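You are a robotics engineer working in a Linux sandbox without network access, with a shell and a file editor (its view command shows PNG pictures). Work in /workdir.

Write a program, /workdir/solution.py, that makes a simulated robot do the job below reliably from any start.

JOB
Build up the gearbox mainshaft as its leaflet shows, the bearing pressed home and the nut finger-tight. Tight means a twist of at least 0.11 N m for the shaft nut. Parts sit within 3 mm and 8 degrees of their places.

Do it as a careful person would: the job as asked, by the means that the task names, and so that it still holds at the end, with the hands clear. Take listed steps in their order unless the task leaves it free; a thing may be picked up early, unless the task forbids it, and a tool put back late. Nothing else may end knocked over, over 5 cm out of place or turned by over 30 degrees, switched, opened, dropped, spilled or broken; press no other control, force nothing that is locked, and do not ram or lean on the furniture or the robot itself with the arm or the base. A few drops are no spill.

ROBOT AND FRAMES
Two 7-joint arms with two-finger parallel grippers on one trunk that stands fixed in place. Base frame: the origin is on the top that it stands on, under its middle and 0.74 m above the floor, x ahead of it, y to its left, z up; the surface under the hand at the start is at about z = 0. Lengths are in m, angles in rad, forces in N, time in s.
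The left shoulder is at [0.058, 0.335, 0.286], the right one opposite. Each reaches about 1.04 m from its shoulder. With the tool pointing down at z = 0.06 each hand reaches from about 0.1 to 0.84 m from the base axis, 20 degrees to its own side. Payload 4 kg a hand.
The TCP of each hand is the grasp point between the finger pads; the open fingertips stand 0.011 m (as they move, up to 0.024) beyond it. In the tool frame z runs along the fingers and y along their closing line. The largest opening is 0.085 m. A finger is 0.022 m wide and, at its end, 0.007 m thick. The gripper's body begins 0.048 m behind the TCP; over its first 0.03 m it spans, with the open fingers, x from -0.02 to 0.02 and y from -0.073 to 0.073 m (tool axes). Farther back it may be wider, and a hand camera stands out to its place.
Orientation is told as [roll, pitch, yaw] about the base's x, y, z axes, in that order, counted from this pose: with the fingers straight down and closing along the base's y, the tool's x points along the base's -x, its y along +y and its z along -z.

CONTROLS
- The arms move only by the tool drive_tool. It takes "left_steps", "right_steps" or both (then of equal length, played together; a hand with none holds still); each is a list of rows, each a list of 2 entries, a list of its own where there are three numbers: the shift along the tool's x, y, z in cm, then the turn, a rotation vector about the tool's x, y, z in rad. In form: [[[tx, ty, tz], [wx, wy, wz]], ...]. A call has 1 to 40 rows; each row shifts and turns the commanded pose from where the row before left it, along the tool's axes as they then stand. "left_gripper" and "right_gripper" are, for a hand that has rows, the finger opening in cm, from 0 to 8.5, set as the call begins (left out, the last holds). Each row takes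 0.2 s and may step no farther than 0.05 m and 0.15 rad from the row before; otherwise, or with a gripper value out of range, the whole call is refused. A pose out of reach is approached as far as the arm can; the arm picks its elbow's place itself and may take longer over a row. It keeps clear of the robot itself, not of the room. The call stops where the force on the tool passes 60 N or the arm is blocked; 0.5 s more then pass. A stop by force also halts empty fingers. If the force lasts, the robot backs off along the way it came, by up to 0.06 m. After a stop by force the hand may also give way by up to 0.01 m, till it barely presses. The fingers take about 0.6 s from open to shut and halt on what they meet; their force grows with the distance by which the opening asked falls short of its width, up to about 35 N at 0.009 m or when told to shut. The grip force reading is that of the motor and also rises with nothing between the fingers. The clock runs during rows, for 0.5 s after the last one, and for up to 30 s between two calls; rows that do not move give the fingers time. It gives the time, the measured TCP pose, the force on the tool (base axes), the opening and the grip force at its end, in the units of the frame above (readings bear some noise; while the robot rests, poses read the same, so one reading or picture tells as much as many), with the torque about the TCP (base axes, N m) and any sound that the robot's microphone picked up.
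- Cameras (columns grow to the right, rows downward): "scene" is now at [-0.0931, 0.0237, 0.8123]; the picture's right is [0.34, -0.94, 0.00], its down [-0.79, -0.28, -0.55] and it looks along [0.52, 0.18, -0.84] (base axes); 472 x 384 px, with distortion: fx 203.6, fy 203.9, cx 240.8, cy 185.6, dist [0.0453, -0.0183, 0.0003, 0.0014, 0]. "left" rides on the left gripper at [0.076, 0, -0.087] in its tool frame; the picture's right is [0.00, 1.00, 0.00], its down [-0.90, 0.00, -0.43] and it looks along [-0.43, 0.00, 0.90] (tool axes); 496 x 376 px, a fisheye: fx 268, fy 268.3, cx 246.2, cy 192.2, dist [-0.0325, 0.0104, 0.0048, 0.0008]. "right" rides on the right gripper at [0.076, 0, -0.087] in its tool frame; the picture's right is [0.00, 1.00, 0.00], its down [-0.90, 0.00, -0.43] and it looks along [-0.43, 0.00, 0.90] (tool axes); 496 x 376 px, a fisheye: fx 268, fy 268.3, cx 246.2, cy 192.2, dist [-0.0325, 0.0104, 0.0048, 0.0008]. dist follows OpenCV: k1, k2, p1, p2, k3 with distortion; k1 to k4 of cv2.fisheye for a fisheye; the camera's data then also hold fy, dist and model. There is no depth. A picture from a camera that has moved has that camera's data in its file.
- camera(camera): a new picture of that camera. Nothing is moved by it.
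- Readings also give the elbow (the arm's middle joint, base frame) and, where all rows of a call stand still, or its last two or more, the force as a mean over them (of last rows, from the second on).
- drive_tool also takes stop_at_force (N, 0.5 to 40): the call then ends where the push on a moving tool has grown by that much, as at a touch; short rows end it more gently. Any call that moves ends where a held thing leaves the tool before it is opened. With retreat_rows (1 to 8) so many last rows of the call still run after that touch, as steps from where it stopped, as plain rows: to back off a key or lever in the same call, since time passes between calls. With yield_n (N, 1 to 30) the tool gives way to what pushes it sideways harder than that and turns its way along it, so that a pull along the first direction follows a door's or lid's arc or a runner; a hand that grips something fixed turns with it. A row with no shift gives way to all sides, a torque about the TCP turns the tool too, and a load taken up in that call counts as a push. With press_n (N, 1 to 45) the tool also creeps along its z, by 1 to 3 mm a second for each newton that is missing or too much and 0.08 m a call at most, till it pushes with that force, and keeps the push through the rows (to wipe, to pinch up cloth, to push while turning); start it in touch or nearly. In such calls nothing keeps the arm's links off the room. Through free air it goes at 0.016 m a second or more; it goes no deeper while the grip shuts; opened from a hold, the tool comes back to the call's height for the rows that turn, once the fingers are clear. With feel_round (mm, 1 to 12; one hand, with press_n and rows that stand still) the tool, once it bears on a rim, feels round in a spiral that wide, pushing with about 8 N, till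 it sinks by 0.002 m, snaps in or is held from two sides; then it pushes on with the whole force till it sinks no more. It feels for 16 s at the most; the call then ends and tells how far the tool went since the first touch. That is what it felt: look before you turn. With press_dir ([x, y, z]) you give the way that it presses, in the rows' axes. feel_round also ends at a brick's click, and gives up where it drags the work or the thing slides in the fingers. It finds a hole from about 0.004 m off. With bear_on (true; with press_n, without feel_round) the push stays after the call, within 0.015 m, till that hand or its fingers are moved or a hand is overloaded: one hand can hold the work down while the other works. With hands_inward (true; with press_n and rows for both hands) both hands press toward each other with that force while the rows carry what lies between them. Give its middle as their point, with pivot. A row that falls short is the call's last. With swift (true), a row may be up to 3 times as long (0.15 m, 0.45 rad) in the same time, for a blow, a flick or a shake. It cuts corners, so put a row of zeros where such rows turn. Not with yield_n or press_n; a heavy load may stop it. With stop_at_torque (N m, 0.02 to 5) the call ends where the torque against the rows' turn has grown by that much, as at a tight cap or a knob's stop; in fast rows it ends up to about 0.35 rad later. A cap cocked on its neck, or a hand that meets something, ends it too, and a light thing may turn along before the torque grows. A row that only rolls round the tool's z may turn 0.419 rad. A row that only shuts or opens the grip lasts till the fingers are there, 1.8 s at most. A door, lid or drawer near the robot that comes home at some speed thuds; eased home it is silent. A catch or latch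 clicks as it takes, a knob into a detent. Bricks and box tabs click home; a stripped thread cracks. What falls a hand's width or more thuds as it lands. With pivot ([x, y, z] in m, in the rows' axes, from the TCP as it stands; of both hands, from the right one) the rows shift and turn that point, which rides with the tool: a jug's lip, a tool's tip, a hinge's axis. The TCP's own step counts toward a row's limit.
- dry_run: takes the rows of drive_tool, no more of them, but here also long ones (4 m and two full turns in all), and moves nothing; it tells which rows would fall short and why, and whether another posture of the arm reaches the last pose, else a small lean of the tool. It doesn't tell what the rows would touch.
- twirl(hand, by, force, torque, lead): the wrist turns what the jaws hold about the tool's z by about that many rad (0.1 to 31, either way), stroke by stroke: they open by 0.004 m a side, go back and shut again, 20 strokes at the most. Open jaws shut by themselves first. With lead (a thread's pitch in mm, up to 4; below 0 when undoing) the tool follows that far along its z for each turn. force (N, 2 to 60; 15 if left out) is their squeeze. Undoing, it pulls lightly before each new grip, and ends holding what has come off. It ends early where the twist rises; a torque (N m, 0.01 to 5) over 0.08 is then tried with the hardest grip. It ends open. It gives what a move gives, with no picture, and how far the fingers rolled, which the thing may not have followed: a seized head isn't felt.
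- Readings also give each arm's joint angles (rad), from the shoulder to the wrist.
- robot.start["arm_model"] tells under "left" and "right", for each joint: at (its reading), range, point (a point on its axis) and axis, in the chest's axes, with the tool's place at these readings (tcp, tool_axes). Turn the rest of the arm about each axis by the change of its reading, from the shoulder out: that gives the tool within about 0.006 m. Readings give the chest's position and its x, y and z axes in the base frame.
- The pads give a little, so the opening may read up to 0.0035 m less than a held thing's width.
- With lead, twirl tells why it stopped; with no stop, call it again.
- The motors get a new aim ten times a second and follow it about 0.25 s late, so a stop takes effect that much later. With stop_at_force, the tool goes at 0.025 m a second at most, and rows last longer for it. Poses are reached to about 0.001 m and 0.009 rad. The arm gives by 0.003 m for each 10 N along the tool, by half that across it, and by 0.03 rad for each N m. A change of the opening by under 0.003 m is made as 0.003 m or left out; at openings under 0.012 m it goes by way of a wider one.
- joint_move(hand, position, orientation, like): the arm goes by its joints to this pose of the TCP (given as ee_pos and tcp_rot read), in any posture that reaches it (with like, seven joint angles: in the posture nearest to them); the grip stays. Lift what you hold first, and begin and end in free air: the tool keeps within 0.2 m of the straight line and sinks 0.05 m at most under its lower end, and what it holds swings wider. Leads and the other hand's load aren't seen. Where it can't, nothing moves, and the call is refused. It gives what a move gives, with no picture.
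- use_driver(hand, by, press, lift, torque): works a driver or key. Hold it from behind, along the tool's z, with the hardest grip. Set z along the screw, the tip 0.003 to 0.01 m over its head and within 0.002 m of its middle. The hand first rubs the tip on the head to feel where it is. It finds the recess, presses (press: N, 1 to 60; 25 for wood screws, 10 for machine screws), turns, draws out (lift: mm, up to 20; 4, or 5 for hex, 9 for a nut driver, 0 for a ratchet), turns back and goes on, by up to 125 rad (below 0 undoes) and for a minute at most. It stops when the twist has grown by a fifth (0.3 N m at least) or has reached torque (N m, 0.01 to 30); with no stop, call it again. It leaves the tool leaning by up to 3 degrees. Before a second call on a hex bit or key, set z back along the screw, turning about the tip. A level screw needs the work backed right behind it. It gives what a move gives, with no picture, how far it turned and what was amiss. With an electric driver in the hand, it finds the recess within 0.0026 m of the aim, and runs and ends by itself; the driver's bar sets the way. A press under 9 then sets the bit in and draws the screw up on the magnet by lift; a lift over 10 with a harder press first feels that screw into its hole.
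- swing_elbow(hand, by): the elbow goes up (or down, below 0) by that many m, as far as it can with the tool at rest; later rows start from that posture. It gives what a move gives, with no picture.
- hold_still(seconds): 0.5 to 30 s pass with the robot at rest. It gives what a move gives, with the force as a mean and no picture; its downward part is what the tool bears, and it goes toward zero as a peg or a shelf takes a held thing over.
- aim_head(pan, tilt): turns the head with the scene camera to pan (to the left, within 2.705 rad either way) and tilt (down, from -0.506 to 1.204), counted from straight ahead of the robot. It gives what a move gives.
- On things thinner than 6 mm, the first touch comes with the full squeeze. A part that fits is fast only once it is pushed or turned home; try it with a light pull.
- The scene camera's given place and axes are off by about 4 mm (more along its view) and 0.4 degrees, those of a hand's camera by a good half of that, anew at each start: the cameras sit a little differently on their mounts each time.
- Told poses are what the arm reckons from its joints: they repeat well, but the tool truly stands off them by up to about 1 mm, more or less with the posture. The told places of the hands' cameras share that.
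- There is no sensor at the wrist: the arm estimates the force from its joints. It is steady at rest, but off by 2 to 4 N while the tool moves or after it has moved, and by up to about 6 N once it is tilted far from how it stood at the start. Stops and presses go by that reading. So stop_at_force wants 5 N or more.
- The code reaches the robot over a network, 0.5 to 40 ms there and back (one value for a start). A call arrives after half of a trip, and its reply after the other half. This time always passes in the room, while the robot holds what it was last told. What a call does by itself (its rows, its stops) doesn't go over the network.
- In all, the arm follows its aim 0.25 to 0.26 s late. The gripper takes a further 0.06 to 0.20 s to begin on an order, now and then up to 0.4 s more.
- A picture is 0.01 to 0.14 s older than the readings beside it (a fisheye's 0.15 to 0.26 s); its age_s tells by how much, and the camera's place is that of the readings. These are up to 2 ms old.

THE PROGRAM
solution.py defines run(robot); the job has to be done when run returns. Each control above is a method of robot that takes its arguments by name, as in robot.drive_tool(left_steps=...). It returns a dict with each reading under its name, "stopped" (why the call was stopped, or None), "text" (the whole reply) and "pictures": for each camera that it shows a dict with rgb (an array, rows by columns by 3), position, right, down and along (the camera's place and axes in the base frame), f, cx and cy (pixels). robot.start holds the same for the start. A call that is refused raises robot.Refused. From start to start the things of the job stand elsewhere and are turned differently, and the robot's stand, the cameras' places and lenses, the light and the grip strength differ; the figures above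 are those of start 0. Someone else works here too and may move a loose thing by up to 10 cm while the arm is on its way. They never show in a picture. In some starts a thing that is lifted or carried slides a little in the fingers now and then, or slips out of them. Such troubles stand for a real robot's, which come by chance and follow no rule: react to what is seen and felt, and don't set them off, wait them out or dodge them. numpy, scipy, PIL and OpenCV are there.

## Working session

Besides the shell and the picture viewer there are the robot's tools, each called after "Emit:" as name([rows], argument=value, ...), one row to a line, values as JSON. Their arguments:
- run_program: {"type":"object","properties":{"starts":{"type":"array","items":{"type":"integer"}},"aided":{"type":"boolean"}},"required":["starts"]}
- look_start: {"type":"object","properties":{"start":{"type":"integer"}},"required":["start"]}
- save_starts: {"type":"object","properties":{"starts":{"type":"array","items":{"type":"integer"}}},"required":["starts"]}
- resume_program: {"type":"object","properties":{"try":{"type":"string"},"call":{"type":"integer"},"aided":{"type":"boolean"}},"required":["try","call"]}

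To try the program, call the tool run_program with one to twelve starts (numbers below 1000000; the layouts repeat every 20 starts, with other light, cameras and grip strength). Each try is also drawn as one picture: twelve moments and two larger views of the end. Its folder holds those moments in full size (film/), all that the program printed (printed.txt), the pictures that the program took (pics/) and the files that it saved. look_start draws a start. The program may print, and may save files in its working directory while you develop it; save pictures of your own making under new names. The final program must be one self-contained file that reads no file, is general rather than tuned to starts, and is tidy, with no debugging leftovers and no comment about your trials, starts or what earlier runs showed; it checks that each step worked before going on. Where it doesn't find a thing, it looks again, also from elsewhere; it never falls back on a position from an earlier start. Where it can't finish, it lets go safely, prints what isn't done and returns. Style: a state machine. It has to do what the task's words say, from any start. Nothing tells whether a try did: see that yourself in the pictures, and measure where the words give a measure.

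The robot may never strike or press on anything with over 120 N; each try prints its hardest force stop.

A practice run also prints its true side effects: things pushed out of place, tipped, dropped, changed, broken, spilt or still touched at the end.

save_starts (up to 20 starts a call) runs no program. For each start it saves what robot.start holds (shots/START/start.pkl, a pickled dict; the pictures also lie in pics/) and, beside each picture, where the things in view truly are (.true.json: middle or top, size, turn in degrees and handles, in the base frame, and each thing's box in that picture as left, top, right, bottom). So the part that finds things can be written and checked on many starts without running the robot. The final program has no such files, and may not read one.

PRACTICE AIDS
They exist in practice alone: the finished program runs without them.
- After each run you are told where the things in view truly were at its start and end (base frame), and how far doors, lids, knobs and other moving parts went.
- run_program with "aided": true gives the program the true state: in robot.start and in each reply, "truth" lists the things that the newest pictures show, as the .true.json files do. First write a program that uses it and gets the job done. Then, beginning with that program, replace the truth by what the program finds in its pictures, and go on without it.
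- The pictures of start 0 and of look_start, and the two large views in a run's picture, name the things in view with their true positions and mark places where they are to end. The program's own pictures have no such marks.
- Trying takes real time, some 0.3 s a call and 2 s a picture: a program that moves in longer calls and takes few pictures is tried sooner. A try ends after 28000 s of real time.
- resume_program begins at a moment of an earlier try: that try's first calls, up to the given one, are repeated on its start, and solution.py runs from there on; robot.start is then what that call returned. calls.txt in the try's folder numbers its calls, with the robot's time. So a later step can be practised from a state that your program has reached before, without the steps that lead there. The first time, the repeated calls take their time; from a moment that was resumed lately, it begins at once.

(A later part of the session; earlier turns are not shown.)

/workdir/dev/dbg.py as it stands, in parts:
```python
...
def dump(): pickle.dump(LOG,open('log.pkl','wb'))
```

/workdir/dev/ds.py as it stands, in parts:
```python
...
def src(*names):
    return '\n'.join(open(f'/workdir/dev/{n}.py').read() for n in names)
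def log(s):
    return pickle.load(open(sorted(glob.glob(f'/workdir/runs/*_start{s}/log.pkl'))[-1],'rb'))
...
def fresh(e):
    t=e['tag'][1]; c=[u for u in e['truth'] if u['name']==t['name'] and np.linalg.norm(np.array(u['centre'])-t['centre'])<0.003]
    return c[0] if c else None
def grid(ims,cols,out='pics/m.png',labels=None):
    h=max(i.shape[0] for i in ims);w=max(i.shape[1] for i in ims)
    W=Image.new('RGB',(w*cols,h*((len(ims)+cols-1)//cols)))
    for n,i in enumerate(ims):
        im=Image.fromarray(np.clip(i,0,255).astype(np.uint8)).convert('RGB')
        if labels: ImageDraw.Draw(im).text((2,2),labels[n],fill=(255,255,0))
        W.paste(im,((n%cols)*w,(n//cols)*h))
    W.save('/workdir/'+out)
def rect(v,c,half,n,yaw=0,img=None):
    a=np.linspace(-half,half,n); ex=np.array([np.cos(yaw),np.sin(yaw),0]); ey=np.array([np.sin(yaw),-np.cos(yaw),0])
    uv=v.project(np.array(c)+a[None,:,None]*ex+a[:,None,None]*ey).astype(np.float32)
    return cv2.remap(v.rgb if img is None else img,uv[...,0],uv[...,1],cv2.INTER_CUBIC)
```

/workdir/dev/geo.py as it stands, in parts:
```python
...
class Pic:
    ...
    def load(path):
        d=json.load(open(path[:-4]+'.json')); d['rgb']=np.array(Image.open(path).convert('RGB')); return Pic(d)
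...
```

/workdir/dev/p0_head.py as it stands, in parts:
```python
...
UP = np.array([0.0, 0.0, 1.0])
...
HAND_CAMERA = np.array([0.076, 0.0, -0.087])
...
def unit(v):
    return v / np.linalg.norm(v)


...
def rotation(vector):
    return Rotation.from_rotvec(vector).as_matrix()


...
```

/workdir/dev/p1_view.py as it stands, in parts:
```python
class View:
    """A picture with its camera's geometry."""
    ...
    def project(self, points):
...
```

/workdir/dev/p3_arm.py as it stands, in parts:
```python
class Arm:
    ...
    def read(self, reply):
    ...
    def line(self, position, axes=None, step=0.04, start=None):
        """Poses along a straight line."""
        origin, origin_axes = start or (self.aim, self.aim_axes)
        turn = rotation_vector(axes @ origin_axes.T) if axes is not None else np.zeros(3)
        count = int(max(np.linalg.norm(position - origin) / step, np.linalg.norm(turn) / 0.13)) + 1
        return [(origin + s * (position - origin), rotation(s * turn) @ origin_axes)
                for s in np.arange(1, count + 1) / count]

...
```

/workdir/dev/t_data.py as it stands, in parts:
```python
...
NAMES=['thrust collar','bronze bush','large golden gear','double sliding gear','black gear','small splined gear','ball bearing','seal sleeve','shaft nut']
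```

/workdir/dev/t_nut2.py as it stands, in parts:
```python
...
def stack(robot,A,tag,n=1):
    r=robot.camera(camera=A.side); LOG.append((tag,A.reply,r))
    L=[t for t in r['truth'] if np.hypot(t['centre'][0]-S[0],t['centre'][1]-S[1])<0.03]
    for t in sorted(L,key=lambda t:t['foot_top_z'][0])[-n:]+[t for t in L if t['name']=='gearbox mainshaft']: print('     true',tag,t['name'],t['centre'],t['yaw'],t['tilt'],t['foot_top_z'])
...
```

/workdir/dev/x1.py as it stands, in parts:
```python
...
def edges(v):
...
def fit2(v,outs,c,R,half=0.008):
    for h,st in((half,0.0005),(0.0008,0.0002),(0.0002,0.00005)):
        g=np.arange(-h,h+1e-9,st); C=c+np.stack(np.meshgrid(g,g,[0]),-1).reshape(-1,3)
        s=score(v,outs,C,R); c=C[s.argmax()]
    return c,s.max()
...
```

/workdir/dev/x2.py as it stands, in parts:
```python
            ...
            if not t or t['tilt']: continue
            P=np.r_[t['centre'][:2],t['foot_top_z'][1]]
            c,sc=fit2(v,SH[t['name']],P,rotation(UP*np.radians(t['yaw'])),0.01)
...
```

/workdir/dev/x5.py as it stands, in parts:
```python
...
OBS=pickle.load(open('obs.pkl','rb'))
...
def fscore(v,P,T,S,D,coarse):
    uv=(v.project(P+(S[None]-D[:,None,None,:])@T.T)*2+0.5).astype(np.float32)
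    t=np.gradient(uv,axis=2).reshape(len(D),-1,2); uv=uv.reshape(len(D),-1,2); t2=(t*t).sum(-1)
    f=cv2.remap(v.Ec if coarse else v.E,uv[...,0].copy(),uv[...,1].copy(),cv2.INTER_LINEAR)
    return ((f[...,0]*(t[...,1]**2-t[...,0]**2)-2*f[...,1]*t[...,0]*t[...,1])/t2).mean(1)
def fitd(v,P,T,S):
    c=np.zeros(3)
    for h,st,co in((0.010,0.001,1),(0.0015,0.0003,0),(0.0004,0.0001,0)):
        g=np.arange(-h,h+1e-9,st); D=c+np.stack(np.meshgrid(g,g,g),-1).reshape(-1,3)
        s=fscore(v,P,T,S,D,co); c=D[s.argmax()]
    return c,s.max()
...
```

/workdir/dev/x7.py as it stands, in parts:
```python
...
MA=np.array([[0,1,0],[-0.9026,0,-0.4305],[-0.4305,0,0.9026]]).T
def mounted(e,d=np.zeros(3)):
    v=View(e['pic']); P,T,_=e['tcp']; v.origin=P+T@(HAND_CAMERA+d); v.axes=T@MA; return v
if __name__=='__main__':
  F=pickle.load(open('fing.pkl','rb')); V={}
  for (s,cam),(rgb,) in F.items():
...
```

```bash
cd /workdir/dev; cat > x8.py <<'E'
from x7 import *
F=pickle.load(open('fing.pkl','rb')); V={}
for (s,cam),(rgb,) in F.items():
    if (s,cam) not in OBS: continue
    e=OBS[s,cam][0][0]
    v=mounted(dict(e,pic=dict(e['pic'],rgb=rgb))); edges(v); V[s,cam]=(v,e['tcp'][0],e['tcp'][1])
def segs2(m):
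    w,th,g,lean,ln=m; zt=10; S=[]
    for sg in(-1,1):
        f=lambda x,y,z:[x,sg*(g+y+lean*(zt-z)/30),z]
        c=[f(w,th,zt-9),f(w,th,zt),f(w,0,zt),f(-w,0,zt),f(-w,0,zt-28)]
        S+=[np.linspace(a,b,12)[1:-1] for a,b in zip(c,c[1:])]
    return np.array(S)*1e-3
D={k:fitd(*V[k],segs2([9.7,6.5,42.5,0,0]))[0] for k in V}
def refit(k,S):
    c=D[k]
    for h,st in((0.0012,0.0004),(0.0003,0.0001)):
        g=np.arange(-h,h+1e-9,st); DD=c+np.stack(np.meshgrid(g,g,g),-1).reshape(-1,3); s=fscore(*V[k],S,DD,0); c=DD[s.argmax()]
    return c,s.max()
r=minimize(lambda p:-np.mean([refit(k,segs2([p[0],p[1],42.5,p[2],0]))[1] for k in V]),[9.7,6.5,0],method='Nelder-Mead',options=dict(initial_simplex=np.array([9.7,6.5,0])+np.r_[np.zeros((1,3)),0.4*np.eye(3)],maxfev=50))
print(r.x,r.fun); m=[r.x[0],r.x[1],42.5,r.x[2],0]
D={k:fitd(*V[k],segs2(m))[0] for k in V}; print('mean',np.mean(list(D.values()),0),np.std(list(D.values()),0))
pre={}
for k in V:
    o=[]
    for e,P,c,t,sc in OBS[k]:
        if e['tag']=='survey' or 'golden' in t['name']: continue
        v0=View(e['pic']); T=e['tcp'][1]; o.append((e['tcp'][0]+T@HAND_CAMERA,T@MA@v0.axes.T@unit(c-v0.origin),T,P))
    if len(o)>8: pre[k]=[np.array(a) for a in zip(*o)]
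def one(k,x,off=1):
    o,d,T,P=pre[k]; o=o+T@(D[k]+x); q=((o+d*((P[:,2]-o[:,2])/d[:,2])[:,None])-P)[:,:2]*1e3; return q-off*np.mean(q,0)
f=least_squares(lambda x:np.vstack([one(k,x) for k in pre]).ravel(),np.zeros(3),loss='soft_l1',f_scale=0.5,x_scale=1e-3); print(f.x,np.percentile(np.linalg.norm(f.fun.reshape(-1,2),axis=1),[50,90,99]))
X=[]
for k in pre:
    g=least_squares(lambda x:np.r_[one(k,f.x+x).ravel(),x*200],np.zeros(3),loss='soft_l1',f_scale=0.5,x_scale=1e-3); X.append(np.r_[g.x*1e3,g.x[0]*1e3+g.x[2]*1e3*0.555])
print(np.round(X,1).T); print(np.std(X,0))
k=(50,'left'); v,P,T=V[k]; ims=[]
for k in list(V)[:4]:
  v,P,T=V[k]
  im=cv2.resize(v.rgb[220:330,110:390],None,fx=3.4,fy=3.4,interpolation=cv2.INTER_CUBIC); im=255*(np.clip(im,0,255)/255)**0.7
  for p in (v.project(P+(segs2(m)-D[k]).reshape(-1,3)@T.T)-[110,220]+0.5)*3.4-0.5: cv2.circle(im,np.round(p*16).astype(int),16,(255,0,0),-1,cv2.LINE_AA,4)
  ims.append(im)
grid(ims,2)
E
python x8.py
```

```text
[ 9.5437  8.0555 -0.2624] -1.2293617725372314
mean [ 0.0002  0.0002 -0.0001] [0.0021 0.0015 0.0026]
[-0.0006  0.0001 -0.0004] [0.5683 1.1441 1.8734]
[[-0.  -0.   0.1  0.3 -0.   0.9  0.6 -0.3  0.   0.  -0.3 -0.2 -0.2 -0.2 -1.2 -0.5  0.  -0.3 -0.1 -0.3 -0.1  0.7  0.  -0.7  0.4  0.4 -0.   0.1  0.3  0.  -0.2]
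 [-0.8 -0.2 -0.1  0.4  0.  -0.3 -0.2 -0.   0.3  0.1 -0.2 -0.3  0.1  0.  -0.3 -0.3  0.2 -0.  -0.3  0.4 -0.1  0.2  0.1  0.1 -0.1  0.1  0.4  0.1 -0.   0.2 -0.2]
 [-2.6  0.2 -0.6 -0.6  0.2 -1.6 -1.2  0.2  0.6  0.2  0.2  0.5  0.9 -0.6  2.7  1.  -0.2  0.6 -0.   0.3  0.  -0.8 -0.5 -0.1 -0.7 -0.8  0.5 -0.1  0.2  0.3  0.2]
 [-1.5  0.1 -0.2 -0.   0.1 -0.1 -0.  -0.1  0.4  0.1 -0.2  0.1  0.3 -0.6  0.3  0.  -0.1  0.1 -0.1 -0.1 -0.1  0.2 -0.3 -0.7 -0.  -0.   0.3  0.   0.4  0.2 -0. ]]
[0.391  0.2624 0.893  0.3499]
```

View /workdir/pics/m.png

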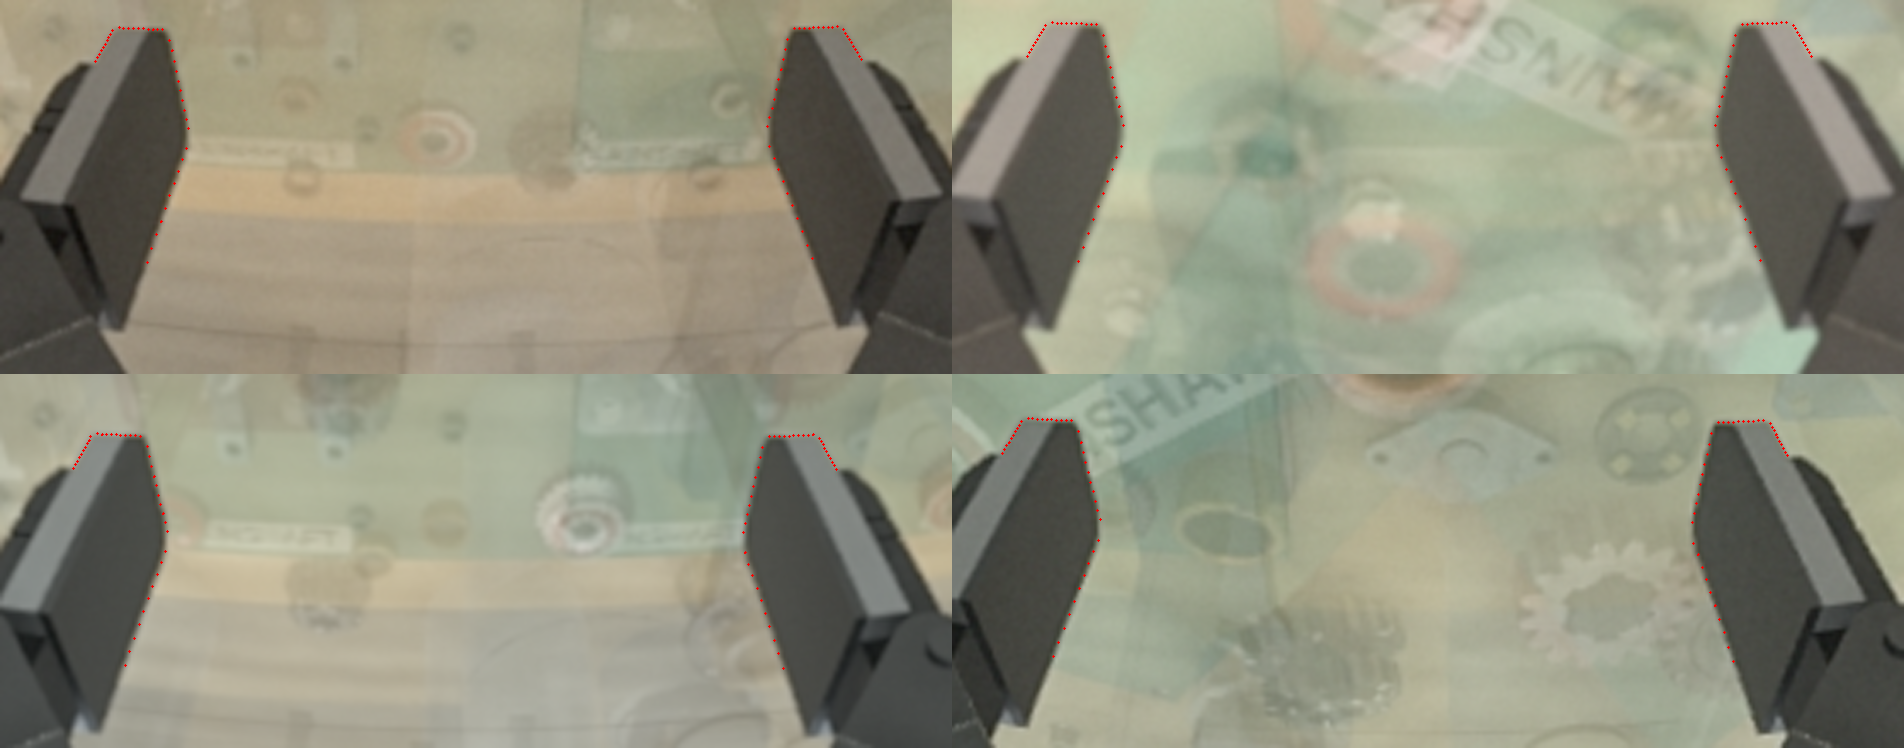

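```bash
cd /workdir/dev; cat > x9.py <<'E'
from x7 import *
c=np.array([[8.95,50.5,0.6],[8.95,50.6,9.6],[8.95,42.5,9.6],[-10.15,42.5,9.6],[-10.15,42.25,-18.4]])
PADS=np.array([np.linspace(a,b,12)[1:-1]*[1,sg,1] for sg in(-1,1) for a,b in zip(c,c[1:])])*1e-3
CAL={}; acc={n:[] for n in NAMES+['tip','plate']}; prof={n:[] for n in NAMES}
for s in range(40,60):
    L=log(s)
    for cam in('left','right'):
        E=[e for e in L if e['cam']==cam]
        if not E: continue
        v=mounted(dict(E[0],pic=dict(E[0]['pic'],rgb=np.mean([e['pic']['rgb'] for e in E[:6]],0)))); edges(v)
        CAL[s,cam]=fitd(v,E[0]['tcp'][0],E[0]['tcp'][1],PADS)[0]
    for e in L:
        if e['tag'][0]=='top':
            t=fresh(e)
            if not t or t['tilt']: continue
            v=mounted(e,CAL[s,e['cam']]); P=np.r_[t['centre'][:2],t['foot_top_z'][1]]
            o=SH[t['name']]; o=o[:1] if 'gear' in t['name'] else o
            cc,sc=fit2(v,o,P,rotation(UP*np.radians(t['yaw'])),0.003)
            if t['foot_top_z'][0]!=0.019: acc[t['name']].append(rect(v,cc,0.032,481,np.radians(t['yaw'])))
pickle.dump(CAL,open('cal.pkl','wb')); pickle.dump(acc,open('acc.pkl','wb'))
ims=[]
for n in NAMES:
    A=np.sqrt(np.clip(np.array(acc[n]),0,255)+8); m=(A**2).mean(0)*1.3
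    for k in range(0,33,4): cv2.line(m,(240+int(k*7.5),236),(240+int(k*7.5),244),(255,255,0),1)
    ims.append(m)
    G=np.mean([np.sqrt((cv2.Sobel(a,cv2.CV_32F,1,0)**2+cv2.Sobel(a,cv2.CV_32F,0,1)**2).sum(2)) for a in A.astype(np.float32)],0)
    pol=cv2.warpPolar(G.astype(np.float32),(240,360),(240,240),240,cv2.INTER_LINEAR).mean(0)
    pk=[(round(i/7.5,2),round(float(pol[i]),1)) for i in range(2,238) if pol[i]==pol[i-2:i+3].max() and pol[i]>0.25*pol.max()]
    g=cv2.warpPolar(A.mean(0).mean(2).astype(np.float32),(240,360),(240,240),240,cv2.INTER_LINEAR); Fq=np.fft.rfft(g,axis=0)/360
    amp=np.abs(Fq[5:]); N=amp[:, 110:].max(1).argmax()+5; r=np.where(amp[N-5]>0.4*amp[N-5].max())[0]
    print(n,len(A),pk,'teeth',N,r.min()/7.5,r.max()/7.5,np.degrees(np.angle(Fq[N,amp[N-5].argmax()])).round())
grid(ims,4)
E
python x9.py
```

```text
thrust collar 28 [(10.93, 6.4), (15.87, 6.4)] teeth 7 11.066666666666666 15.866666666666667 -34.0
bronze bush 8 [(10.8, 8.6), (12.27, 7.2)] teeth 7 10.266666666666667 31.866666666666667 62.0
large golden gear 8 [(13.47, 5.0), (16.27, 4.0), (17.07, 3.6), (18.13, 3.1), (20.27, 4.6), (21.47, 6.4), (22.27, 6.0), (27.73, 3.3)] teeth 27 24.933333333333334 28.666666666666668 31.0
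double sliding gear 6 [(9.07, 3.9), (10.27, 4.6), (14.4, 3.3), (17.2, 2.8), (20.13, 3.9)] teeth 22 19.2 22.133333333333333 6.0
black gear 6 [(13.47, 4.2), (16.67, 6.0), (17.87, 6.5), (24.13, 2.9)] teeth 24 21.2 24.933333333333334 -31.0
small splined gear 8 [(8.93, 5.3), (10.27, 5.7), (15.73, 4.3), (18.8, 3.7)] teeth 16 15.466666666666667 18.933333333333334 -0.0
ball bearing 5 [(7.73, 5.7), (9.47, 1.7), (10.93, 5.9), (17.6, 5.1), (20.8, 4.4)] teeth 6 7.733333333333333 20.8 71.0
seal sleeve 6 [(8.0, 4.4), (11.2, 5.8)] teeth 6 7.066666666666666 31.866666666666667 164.0
shaft nut 6 [(6.13, 4.3), (7.33, 4.5), (10.93, 3.6)] teeth 5 8.0 12.133333333333333 -41.0
```

View /workdir/pics/m.png

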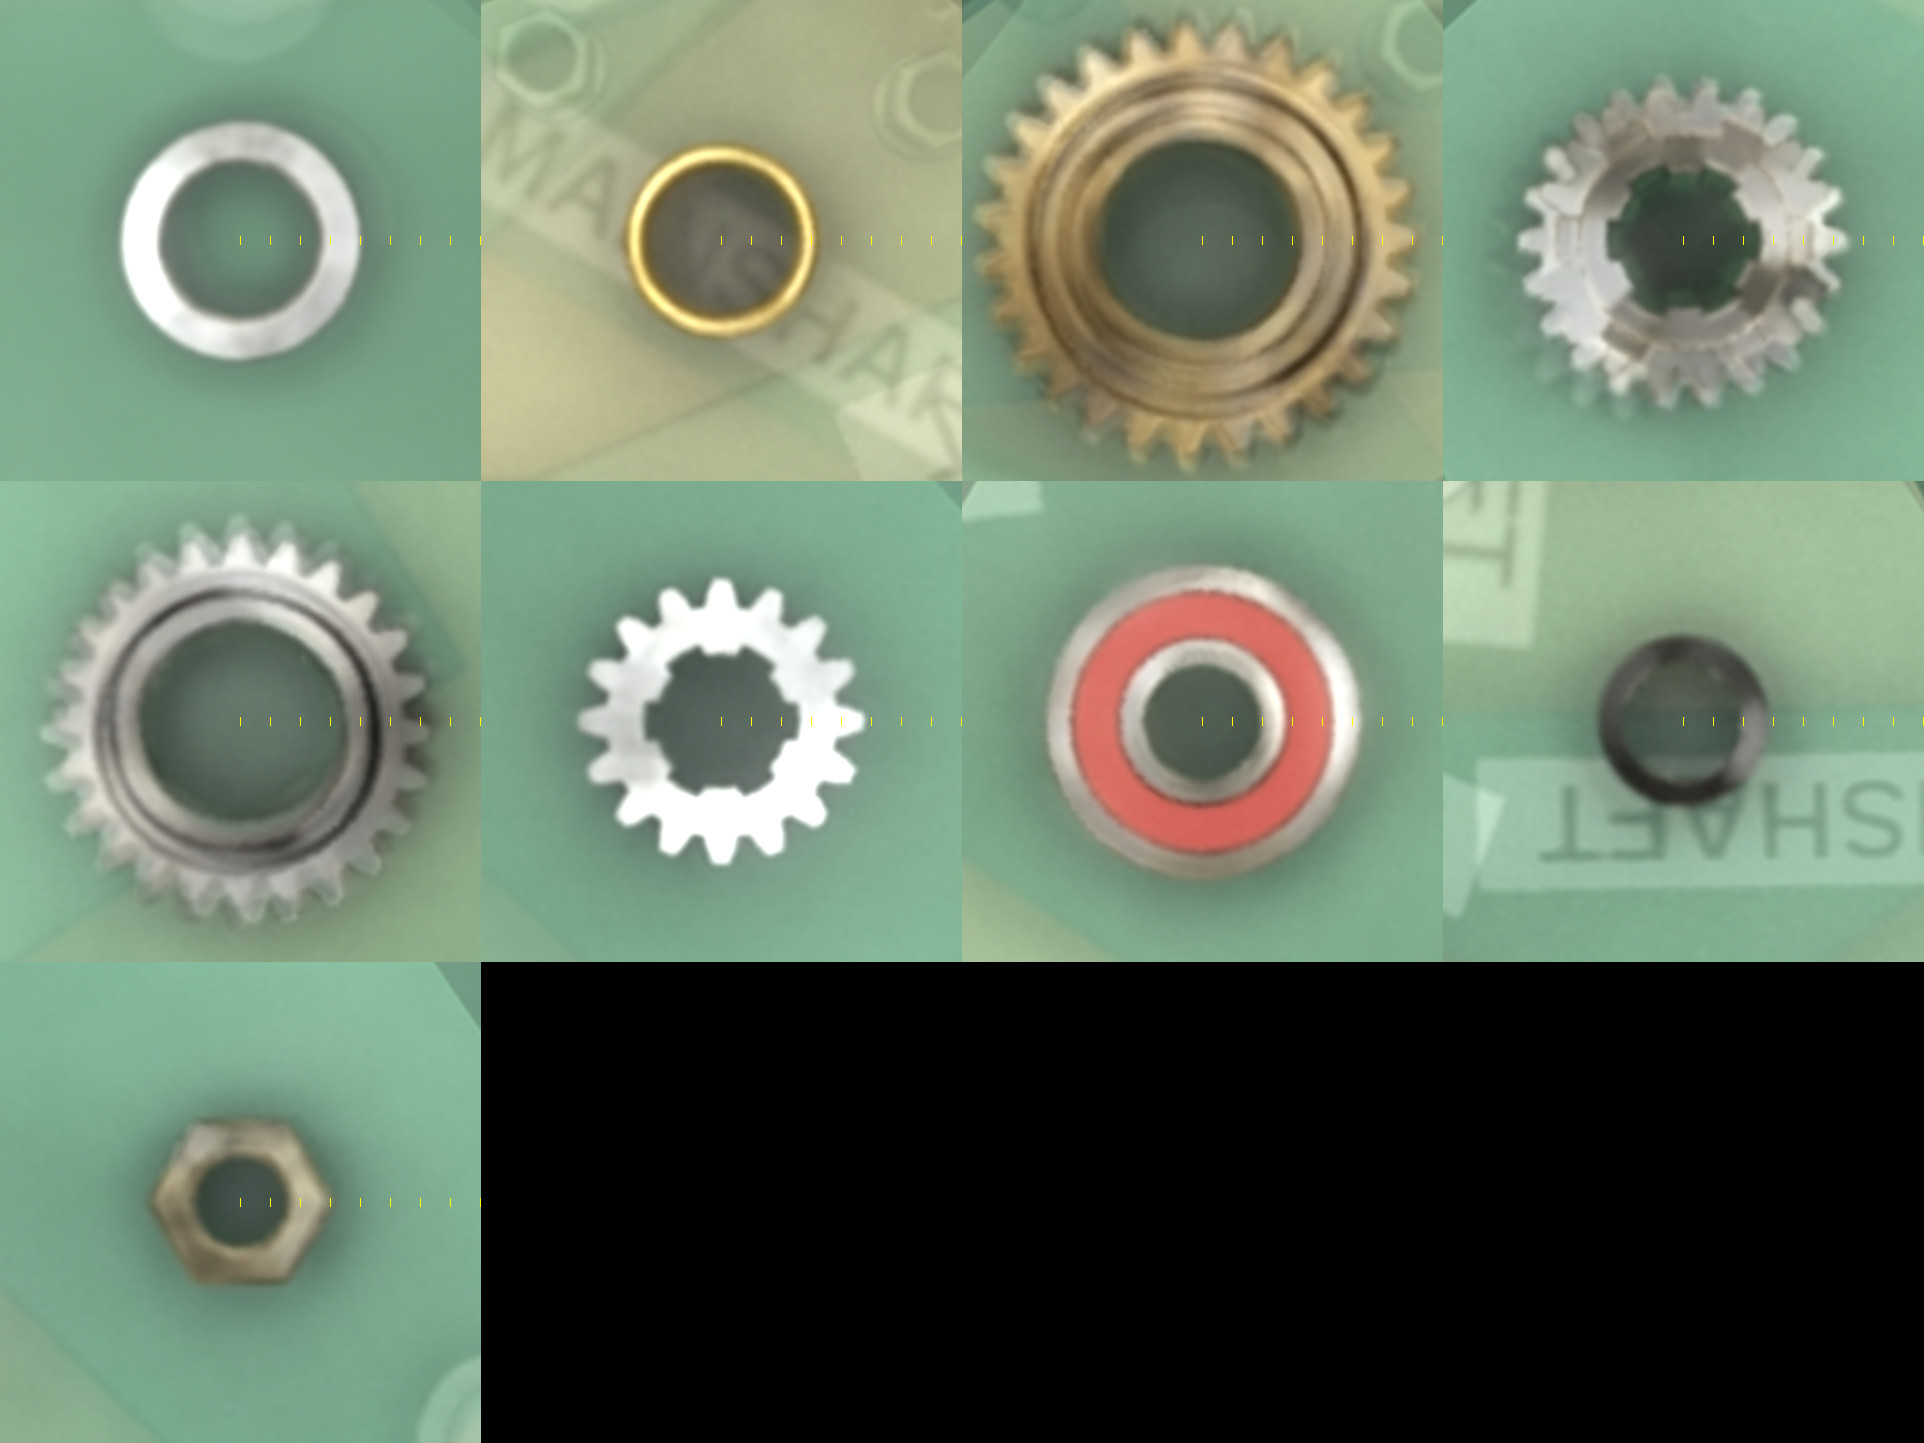

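```bash
cd /workdir/dev; cat > p1_view.py <<'E'
def sample(image, pixels):
    """Reads an image at any array of (column, row); outside it reads 0."""
    flat = pixels.reshape(-1, 2).astype(np.float32)
    padded = np.concatenate([flat, np.zeros((-len(flat) % 1024, 2), np.float32)]).reshape(-1, 1024, 2)
    values = cv2.remap(image, padded, None, cv2.INTER_LINEAR).reshape((-1,) + image.shape[2:])
    return values[:len(flat)].reshape(pixels.shape[:-1] + image.shape[2:])


def blur(image, sigma):
    return cv2.GaussianBlur(image, (0, 0), sigma)


def tint(rgb):
    """Redness and blueness against green, and brightness, all as logarithms."""
    red, green, blue = np.moveaxis(np.log(rgb + 4), -1, 0)
    return np.stack([red - green, blue - green, (red + green + blue) / 3], -1)


def camera_axes(picture):
    left, _, right = np.linalg.svd(np.array([picture["right"], picture["down"], picture["along"]], float).T)
    return left @ right


class View:
    """A picture with its camera's geometry; tool is the pose of the hand that carries the camera."""

    def __init__(self, picture, origin, axes, tool=None):
        self.rgb = np.asarray(picture["rgb"], np.float32)
        self.origin, self.axes, self.tool = np.asarray(origin, float), axes, tool
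        self.focus = np.float32([picture["f"], picture["fy"]])
        self.middle = np.float32([picture["cx"], picture["cy"]])
        self.lens, self.fisheye = [float(k) for k in picture["dist"]], picture["model"] == "fisheye"

    def project(self, points):
        local = (points - self.origin).astype(np.float32) @ self.axes.astype(np.float32)
        off = np.sqrt(local[..., 0] ** 2 + local[..., 1] ** 2) + 1e-9
        k = self.lens
        if self.fisheye:
            angle = np.arctan2(off, local[..., 2])
            square = angle ** 2
            radius = angle * (1 + square * (k[0] + square * (k[1] + square * (k[2] + square * k[3]))))
        else:
            slope = np.minimum(off / np.maximum(local[..., 2], 1e-6), 1.7)
            radius = slope * (1 + slope ** 2 * (k[0] + slope ** 2 * k[1]))
        return local[..., :2] * (radius / off)[..., None] * self.focus + self.middle

    def shows(self, points):
        """Whether points lie well inside the picture and not behind the open gripper."""
        inside = np.abs(self.project(points) - self.middle) < (225, 168)
        position, axes = self.tool
        eye, ray = (self.origin - position) @ axes, (points - self.origin) @ axes
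        crossing = eye + ray * ((0.011 - eye[0]) / np.minimum(ray[..., :1], -1e-6))
        hidden = (crossing[..., 2] < 0.02) & (np.abs(crossing[..., 1]) > 0.027) | (crossing[..., 2] < -0.022)
        return inside.all(-1) & ~hidden

    @cached_property
    def edges(self):
        """Strength and doubled direction of the colour edges at twice the picture's size: sharp and blurred."""
        image = blur(cv2.resize(np.sqrt(self.rgb + 8), None, fx=2, fy=2, interpolation=cv2.INTER_CUBIC), 1.0)
        across, down = cv2.Sobel(image, cv2.CV_32F, 1, 0), cv2.Sobel(image, cv2.CV_32F, 0, 1)
        xx, yy, xy = (np.einsum("ijk,ijk->ij", a, b) for a, b in ((across, across), (down, down), (across, down)))
        energy = xx + yy
        scale = 0.3 * energy + blur(energy, 4) + 6 * np.median(energy[::4, ::4]) + 1e-3
        sharp = np.dstack([xx - yy, 2 * xy]) / scale[..., None]
        return sharp, blur(sharp, 1.6)

    def follows(self, lines, coarse=False):
        """How well each piece of these polylines runs along an edge: about 1 on one, below 0 across one."""
        pixels = 2 * self.project(lines) + 0.5
        step = np.diff(pixels, axis=-2)
        edge = sample(self.edges[coarse], pixels[..., :-1, :] + step / 2)
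        x, y = step[..., 0], step[..., 1]
        return (edge[..., 0] * (y * y - x * x) - 2 * edge[..., 1] * x * y) / (x * x + y * y + 1e-6)

    @cached_property
    def ground(self):
        """Where the picture shows the bare mat, and where the bare bench."""
        colour = tint(blur(self.rgb, 0.8))
        red, blue, light = np.moveaxis(colour, -1, 0)
        masks = []
        for guess, spread in (((red < -0.2) & (blue < 0.05), (0.10, 0.09)),
                              ((red > 0.05) & (red < 0.45) & (blue < -0.2) & (blue > -0.8), (0.09, 0.15))):
            guess &= light > np.percentile(light, 75) - 1.1
            usual = np.median(colour[guess], 0) if guess.sum() > 2000 else np.full(3, 9.0)
            mask = np.hypot((red - usual[0]) / spread[0], (blue - usual[1]) / spread[1]) < 1.3
            fitting = mask & guess
            for _ in range(2):
                share = fitting.astype(np.float32)
                level = blur(light * share, 9) / (blur(share, 9) + 1e-3)
                fitting = mask & (light - level > -0.26) & (light - level < 0.2)
            masks.append(fitting.astype(np.float32))
        return masks


E
cat > dsx.py <<'E'
from ds import *
from functools import cached_property
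exec(src('p0_head','p1_view'))
MA=np.array([[0,1,0],[-0.9026,0,-0.4305],[-0.4305,0,0.9026]]).T
CAL=pickle.load(open('/workdir/dev/cal.pkl','rb'))
def view(e,s):
    P,T,_=e['tcp']; return View(e['pic'],P+T@(HAND_CAMERA+CAL[s,e['cam']]),T@MA,(P,T))
E
cat > y1.py <<'E'
from dsx import *
ims=[];lab=[]
for s,k in((41,3),(45,6),(46,2),(47,8),(55,4),(57,5),(47,'bush'),(43,'nut'),(48,'golden'),(45,'double'),(57,'sleeve'),(49,'double')):
    L=log(s); e=L[k] if isinstance(k,int) else [e for e in L if e['tag'][0]=='hover' and k in e['tag'][1]['name'] and (s!=47 or e['tag'][1]['tilt'])][0]
    v=view(e,s); m,w=v.ground; im=v.rgb.copy(); fg=(m+w)==0; im[fg]=im[fg]*0.6+[100,0,100]; ims.append(im); lab.append(str(s))
grid(ims,4,labels=lab)
E
python y1.py
```

```text
(no output)
```

View /workdir/pics/m.png

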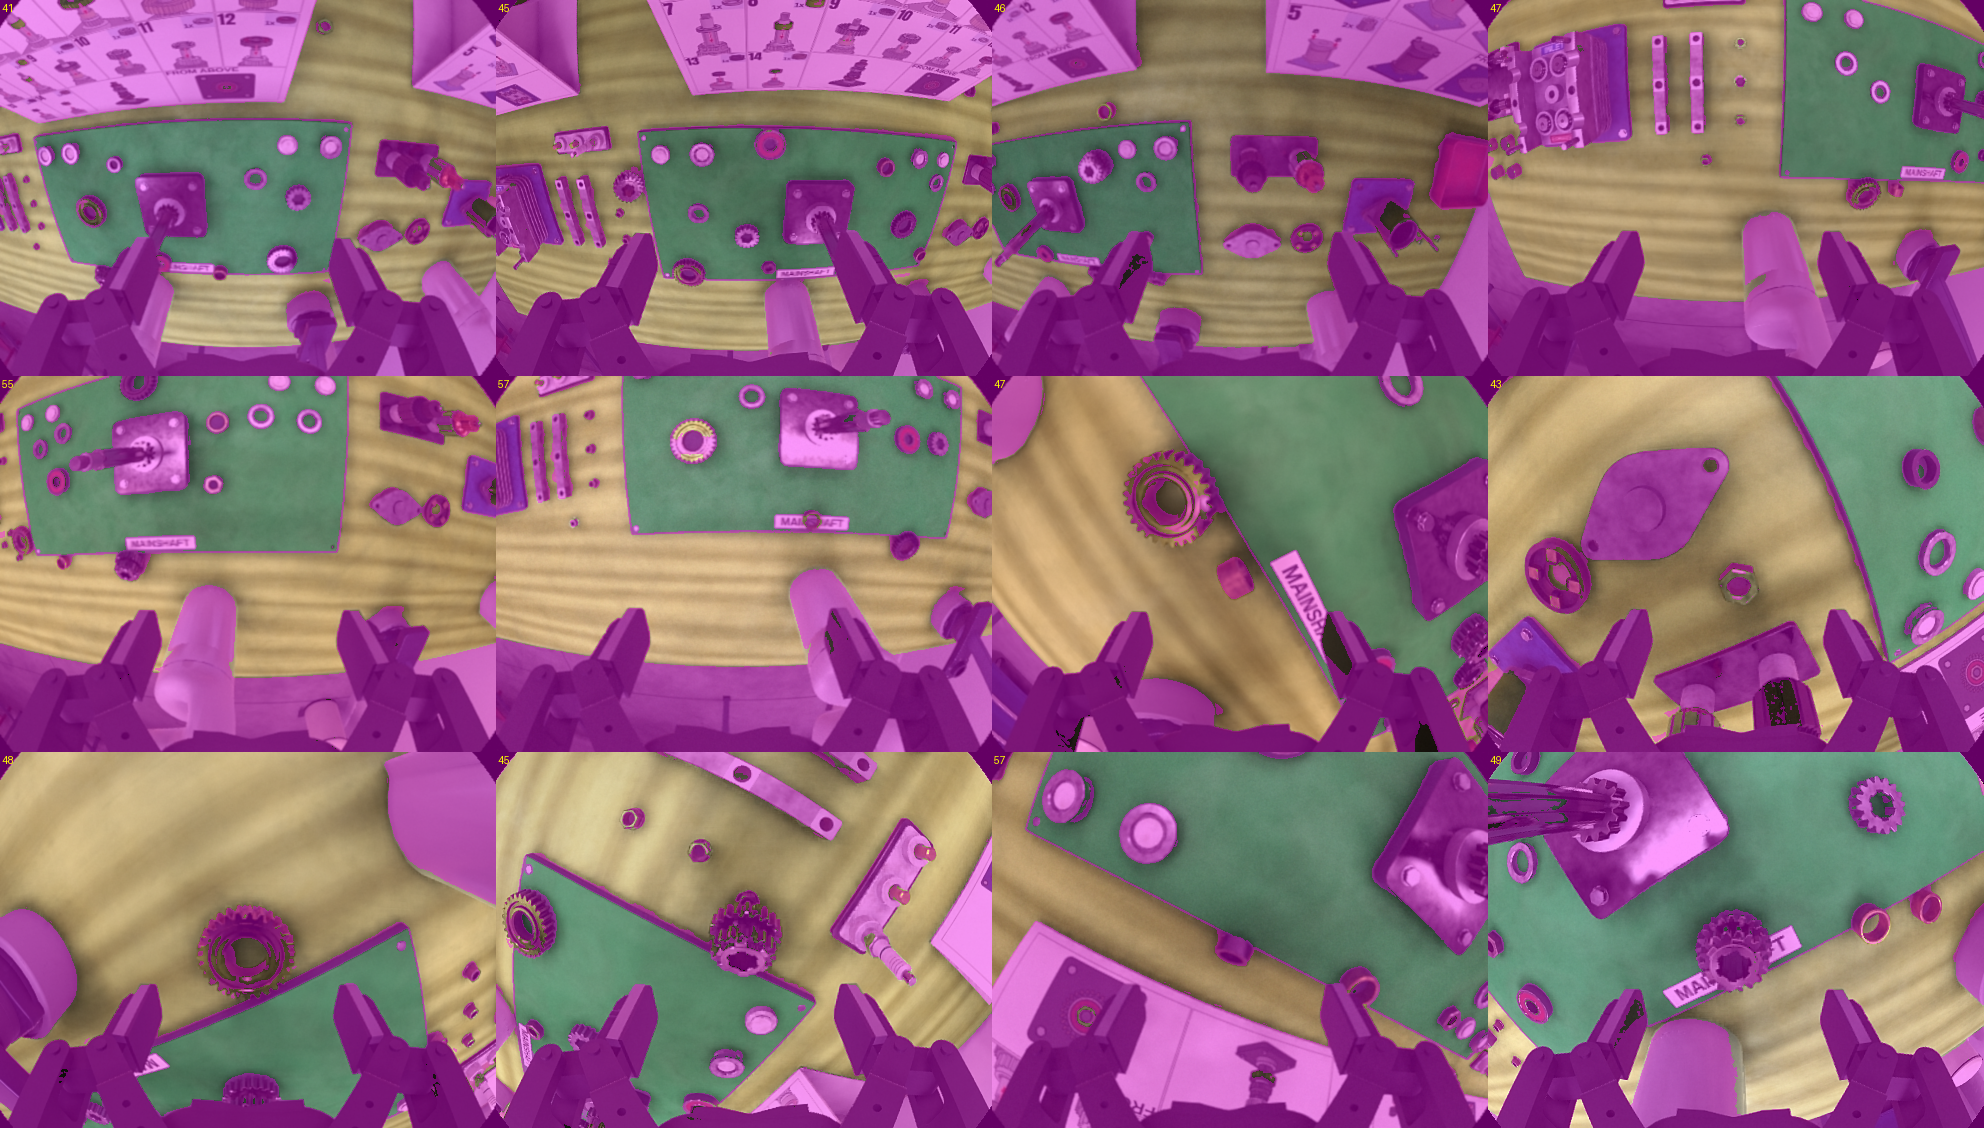

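```bash
cd /workdir/dev; python - <<'E'
s=open('p1_view.py').read()
a=s.index("    @cached_property\n    def ground")
s=s[:a]+'''    @cached_property
    def ground(self):
        """Three layers: where the picture shows bare mat or bench, where bare mat, and how bright the ground is."""
        colour = tint(blur(self.rgb, 0.8))
        red, blue, light = np.moveaxis(colour, -1, 0)
        lit, masks = light > np.percentile(light, 75) - 1.1, []
        for guess, spread in (((red < -0.2) & (blue < 0.05), (0.13, 0.12)),
                              ((red > 0.05) & (red < 0.45) & (blue < -0.2) & (blue > -0.8), (0.12, 0.19))):
            usual = np.median(colour[guess & lit], 0) if (guess & lit).sum() > 2000 else np.full(3, 9.0)
            mask = fitting = lit & (np.hypot((red - usual[0]) / spread[0], (blue - usual[1]) / spread[1]) < 1)
            for _ in range(2):
                share = fitting.astype(np.float32)
                level = blur(light * share, 9) / (blur(share, 9) + 1e-3)
                fitting = mask & (light - level > -0.24) & (light - level < 0.2)
            fitting = cv2.morphologyEx(fitting.astype(np.uint8), cv2.MORPH_OPEN, np.ones((4, 4), np.uint8), anchor=(1, 1)) if 0 else cv2.morphologyEx(fitting.astype(np.uint8), cv2.MORPH_OPEN, disc(2))
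            _, labels, sizes, _ = cv2.connectedComponentsWithStats(fitting, connectivity=4)
            masks.append(fitting * (sizes[labels, cv2.CC_STAT_AREA] > 1500))
        bare = np.float32(masks[0] | masks[1])
        return np.dstack([bare, masks[0], blur(light * bare, 20) / (blur(bare, 20) + 1e-3)]).astype(np.float32)


'''
s=s.replace("fitting = cv2.morphologyEx(fitting.astype(np.uint8), cv2.MORPH_OPEN, np.ones((4, 4), np.uint8), anchor=(1, 1)) if 0 else cv2","fitting = cv2")
s=s.replace('def tint(rgb):','''def disc(radius):
    span = np.arange(-int(radius), int(radius) + 1)
    return (np.hypot(span, span[:, None]) <= radius + 0.3).astype(np.uint8)


def tint(rgb):''')
open('p1_view.py','w').write(s)
E
cat > p2_kinds.py <<'E'
def ring(radius, z=0.0, count=24):
    """A closed polyline round the z axis; the radius is a number or a function of the angle."""
    angle = np.linspace(0, 2 * np.pi, count + 1)
    radius = radius(angle) if callable(radius) else radius
    return np.stack([radius * np.cos(angle), radius * np.sin(angle), z + 0 * angle], -1)


def circle(radius, depth=0.0, weight=1.0):
    """A rim, in mm: its exact line, a line that holds at any turn, and the weights of the two."""
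    return ring(radius, -depth, 48), ring(radius, -depth, 20), weight, weight


def toothed(root, tip, teeth, depth=0.0, weight=1.0):
    middle, steep = (root + tip) / 2, 30 / teeth
    exact = ring(lambda a: middle + (tip - middle) * np.clip(steep * np.cos(teeth * a), -1, 1), -depth, max(6 * teeth, 96))
    return exact, ring(middle, -depth, 20), weight, weight * (-0.7 if tip - root > 2 else 1)


def hexagon(flats):
    exact = ring(lambda a: flats / 2 / np.cos(a % (np.pi / 3) - np.pi / 6), 0, 48)
    return exact, ring(0.52 * flats, 0, 20), 1.0, 1.0


class Outline:
    """Rims strung into one polyline, with a weight for each piece of it."""

    def __init__(self, rims):
        self.lines, self.weights = [], []
        for coarse in (0, 1):
            lines = [rim[coarse] for rim in rims]
            weights = np.concatenate([np.r_[np.full(len(line) - 1, rim[2 + coarse] / (len(line) - 1)), 0]
                                      for line, rim in zip(lines, rims)])[:-1]
            self.lines.append(np.vstack(lines) / 1000)
            self.weights.append(weights / np.abs(weights).sum())

    def match(self, views, tops, axes, coarse=False):
        """The mean match over the views, for each of many poses."""
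        lines = tops[:, None] + self.lines[coarse] @ np.swapaxes(axes, -1, -2)
        return np.mean([view.follows(lines, coarse) @ self.weights[coarse] for view in views], 0)


class Kind:
    """A kind of part. Sizes are given in mm; its poses are those of the middle of its top face."""

    def __init__(self, name, radius, height, face, rims, period=0, grip=None):
        self.name, self.radius, self.height, self.face = name, radius / 1000, height / 1000, face / 1000
        self.grip = 2 * (grip or radius) / 1000
        self.outline, self.period = Outline(rims), np.radians(period)


SPLINES = toothed(8.9, 10.3, 6)
COLLAR = Kind("thrust collar", 16, 6, 13.5, [circle(10.9), circle(15.9)])
BUSH = Kind("bronze bush", 13, 15, 11.7, [circle(10.7), circle(12.7), circle(13, 15, 0.4)])
GOLDEN = Kind("large golden gear", 29, 14, 19, [circle(13.5), circle(21.7, 0, 0.6), toothed(24.9, 29, 27)], 360 / 27)
BLACK = Kind("black gear", 26, 14, 19.5, [circle(13.5), circle(17.3, 0, 0.6), toothed(21.7, 25.8, 24)], 15)
DOUBLE = Kind("double sliding gear", 25, 34, 12.4, [SPLINES, circle(14.4, 0, 0.4), toothed(17, 21, 18, 8, 0.5),
                                                    toothed(21, 25, 22, 22, 0.5)], 180, grip=20.5)
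SMALL = Kind("small splined gear", 19, 14, 13, [SPLINES, toothed(15.5, 19, 16)], 180)
BEARING = Kind("ball bearing", 21, 11, 14.3, [circle(7.7), circle(10.9), circle(17.6), circle(20.8)])
SLEEVE = Kind("seal sleeve", 11.5, 10, 9.6, [circle(8), circle(11.3), circle(11.5, 10, 0.4)])
NUT = Kind("shaft nut", 12, 11, 8.8, [circle(6.1), hexagon(22)], 60, grip=11)
KINDS = (COLLAR, BUSH, GOLDEN, BLACK, DOUBLE, SMALL, BEARING, SLEEVE, NUT)


def climb(merit, start, spread, rounds=8, count=120):
    """The values near start with the most merit; merit takes many rows of values at once."""
    random, best = np.random.default_rng(0), np.array(start, float)
    mean, shape = best, np.diag(spread)
    for _ in range(rounds):
        rows = np.vstack([best, mean + random.normal(size=(count, len(best))) @ shape])
        merits = merit(rows)
        elite = rows[np.argsort(-merits)[:count // 6]]
        best, mean = elite[0], elite.mean(0)
        shape = np.linalg.cholesky(0.25 * shape.T @ shape + np.cov(elite.T) + 1e-16 * np.eye(len(best))).T
    return best, merits.max()


def lattice(reach, step, size=2):
    span = np.arange(-int(reach / step), int(reach / step) + 1) * step
    points = np.stack(np.meshgrid(*[span] * size), -1).reshape(-1, size)
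    return points[np.linalg.norm(points, axis=1) <= reach]


E
cat > y2.py <<'E'
from dsx import *
exec(src('p2_kinds'))
# tune rim sizes on flat close views with known pose
D={k.name:[] for k in KINDS}
for s in range(40,60):
    for e in log(s):
        if e['tag'][0] in('hover','top','hover2'):
            t=fresh(e)
            if t and not t['tilt'] and len(D[t['name']])<24 and abs(e['tcp'][1][2,2])>0.95 and (s+len(e['tag'][0]))%2: D[t['name']].append((view(e,s),t))
for k in KINDS:
    fits=[]
    for v,t in D[k.name]:
        R=rotation(UP*np.radians(t['yaw'])); P=np.r_[t['centre'][:2],t['foot_top_z'][0]+k.height]
        o=Outline([SPLINES]) if k is DOUBLE else k.outline
        b,m=climb(lambda r:o.match([v],P+np.c_[r,0*r[:,0]],R),[0,0],[0.001,0.001]); fits.append((v,P+np.r_[b,0],R,m))
    print(k.name,np.percentile([f[3] for f in fits],[0,50]).round(2))
    def sc(rim): o=Outline([rim]); return np.mean([o.match([v],P[None],R)[0] for v,P,R,_ in fits])
    def best(f,*rs):
        import itertools; o=[(round(float(sc(f(*a))),2),tuple(round(float(x),1) for x in a)) for a in itertools.product(*rs)]; return sorted(o)[::-1][:3]
    A=np.arange
    if k is DOUBLE:
        print(best(circle,A(13.6,15.2,.2),[0,1]))
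        print(best(lambda t,n,d:toothed(t-4,t,int(n),d),A(19.5,22.6,.5),[16,17,18,19],A(3,12,1.)))
        print(best(lambda t,n,d:toothed(t-4,t,int(n),d),A(24,26.1,.5),[21,22],A(16,28,1.)))
        print(best(lambda r,t,d:toothed(r,t,6,d),[14.4],A(16,18.6,.4),[0,1,2]))
    elif k in(GOLDEN,BLACK):
        print(best(circle,A(13,14.2,.2),[0,1]),best(circle,A(15.5,23.5,.25),[0,1,2]))
        n=27 if k is GOLDEN else 24; r=k.radius*1e3
        print(best(lambda a,b,d:toothed(a,b,n,d),A(r-5,r-3,.4),A(r-1,r+1,.4),[0,1,2]))
    elif k is SMALL: print(best(lambda a,b:toothed(a,b,16),A(14.7,16.3,.3),A(18.4,19.8,.3)),best(lambda a,b:toothed(a,b,6),A(8.3,9.5,.2),A(9.9,11,.2)))
    elif k is NUT: print(best(circle,A(5.5,8,.2)),best(hexagon,A(20.5,23,.4)))
    else: print([(round(float(r),1),round(float(sc(circle(r))),2)) for r in A(k.radius*1e3-6,k.radius*1e3+1,.3) if sc(circle(r))>0.6])
E
time python y2.py
```

```text
thrust collar [0.38 1.08]
[(10.3, 0.71), (10.6, 0.88), (10.9, 0.92), (11.2, 0.8), (15.4, 0.69), (15.7, 1.04), (16.0, 1.15), (16.3, 0.98), (16.6, 0.65)]
bronze bush [0.66 0.85]
[(10.0, 0.89), (10.3, 1.14), (10.6, 1.19), (10.9, 1.0), (11.2, 0.63), (12.7, 0.75), (13.0, 0.74), (13.3, 0.62)]
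large golden gear [0.46 0.6 ]
[(0.8, (13.4, 0.0)), (0.78, (13.6, 0.0)), (0.78, (13.4, 1.0))] [(0.71, (21.8, 0.0)), (0.7, (21.8, 1.0)), (0.68, (22.0, 0.0))]
[(0.39, (25.6, 29.6, 0.0)), (0.38, (25.6, 29.2, 0.0)), (0.37, (25.2, 29.6, 0.0))]
black gear [0.53 0.62]
[(0.86, (13.2, 1.0)), (0.85, (13.4, 1.0)), (0.76, (13.6, 1.0))] [(0.92, (19.2, 0.0)), (0.92, (17.8, 0.0)), (0.87, (17.5, 0.0))]
[(0.6, (22.6, 26.2, 0.0)), (0.59, (22.2, 26.2, 0.0)), (0.57, (22.6, 26.6, 0.0))]
double sliding gear [0.74 1.07]
[(0.39, (14.8, 0.0)), (0.39, (14.6, 1.0)), (0.39, (14.4, 1.0))]
[(0.36, (21.5, 18.0, 4.0)), (0.33, (21.0, 18.0, 4.0)), (0.3, (21.5, 18.0, 5.0))]
[(0.31, (25.0, 22.0, 18.0)), (0.29, (25.0, 22.0, 17.0)), (0.28, (24.5, 22.0, 18.0))]
[(0.42, (14.4, 17.6, 1.0)), (0.38, (14.4, 18.0, 1.0)), (0.38, (14.4, 17.2, 1.0))]
small splined gear [0.7  1.07]
[(0.89, (15.3, 19.3)), (0.87, (15.6, 19.3)), (0.87, (15.3, 19.0))] [(1.23, (8.9, 10.3)), (1.23, (8.7, 10.3)), (1.23, (8.7, 10.1))]
ball bearing [0.71 0.99]
[(16.8, 0.62), (17.1, 0.78), (17.4, 0.9), (17.7, 0.95), (18.0, 0.86), (18.3, 0.65), (20.7, 0.76), (21.0, 0.93), (21.3, 0.91), (21.6, 0.7)]
seal sleeve [0.53 0.82]
[(7.3, 0.61), (7.6, 0.81), (7.9, 0.89), (8.2, 0.83), (8.5, 0.62), (11.2, 0.83), (11.5, 0.92), (11.8, 0.79)]
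shaft nut [0.61 1.04]
[(1.12, (6.3,)), (1.09, (6.1,)), (1.07, (6.5,))] [(0.86, (21.7,)), (0.85, (21.3,)), (0.81, (22.1,))]
real	0m12.515s
user	0m10.276s
sys	0m2.536s
```

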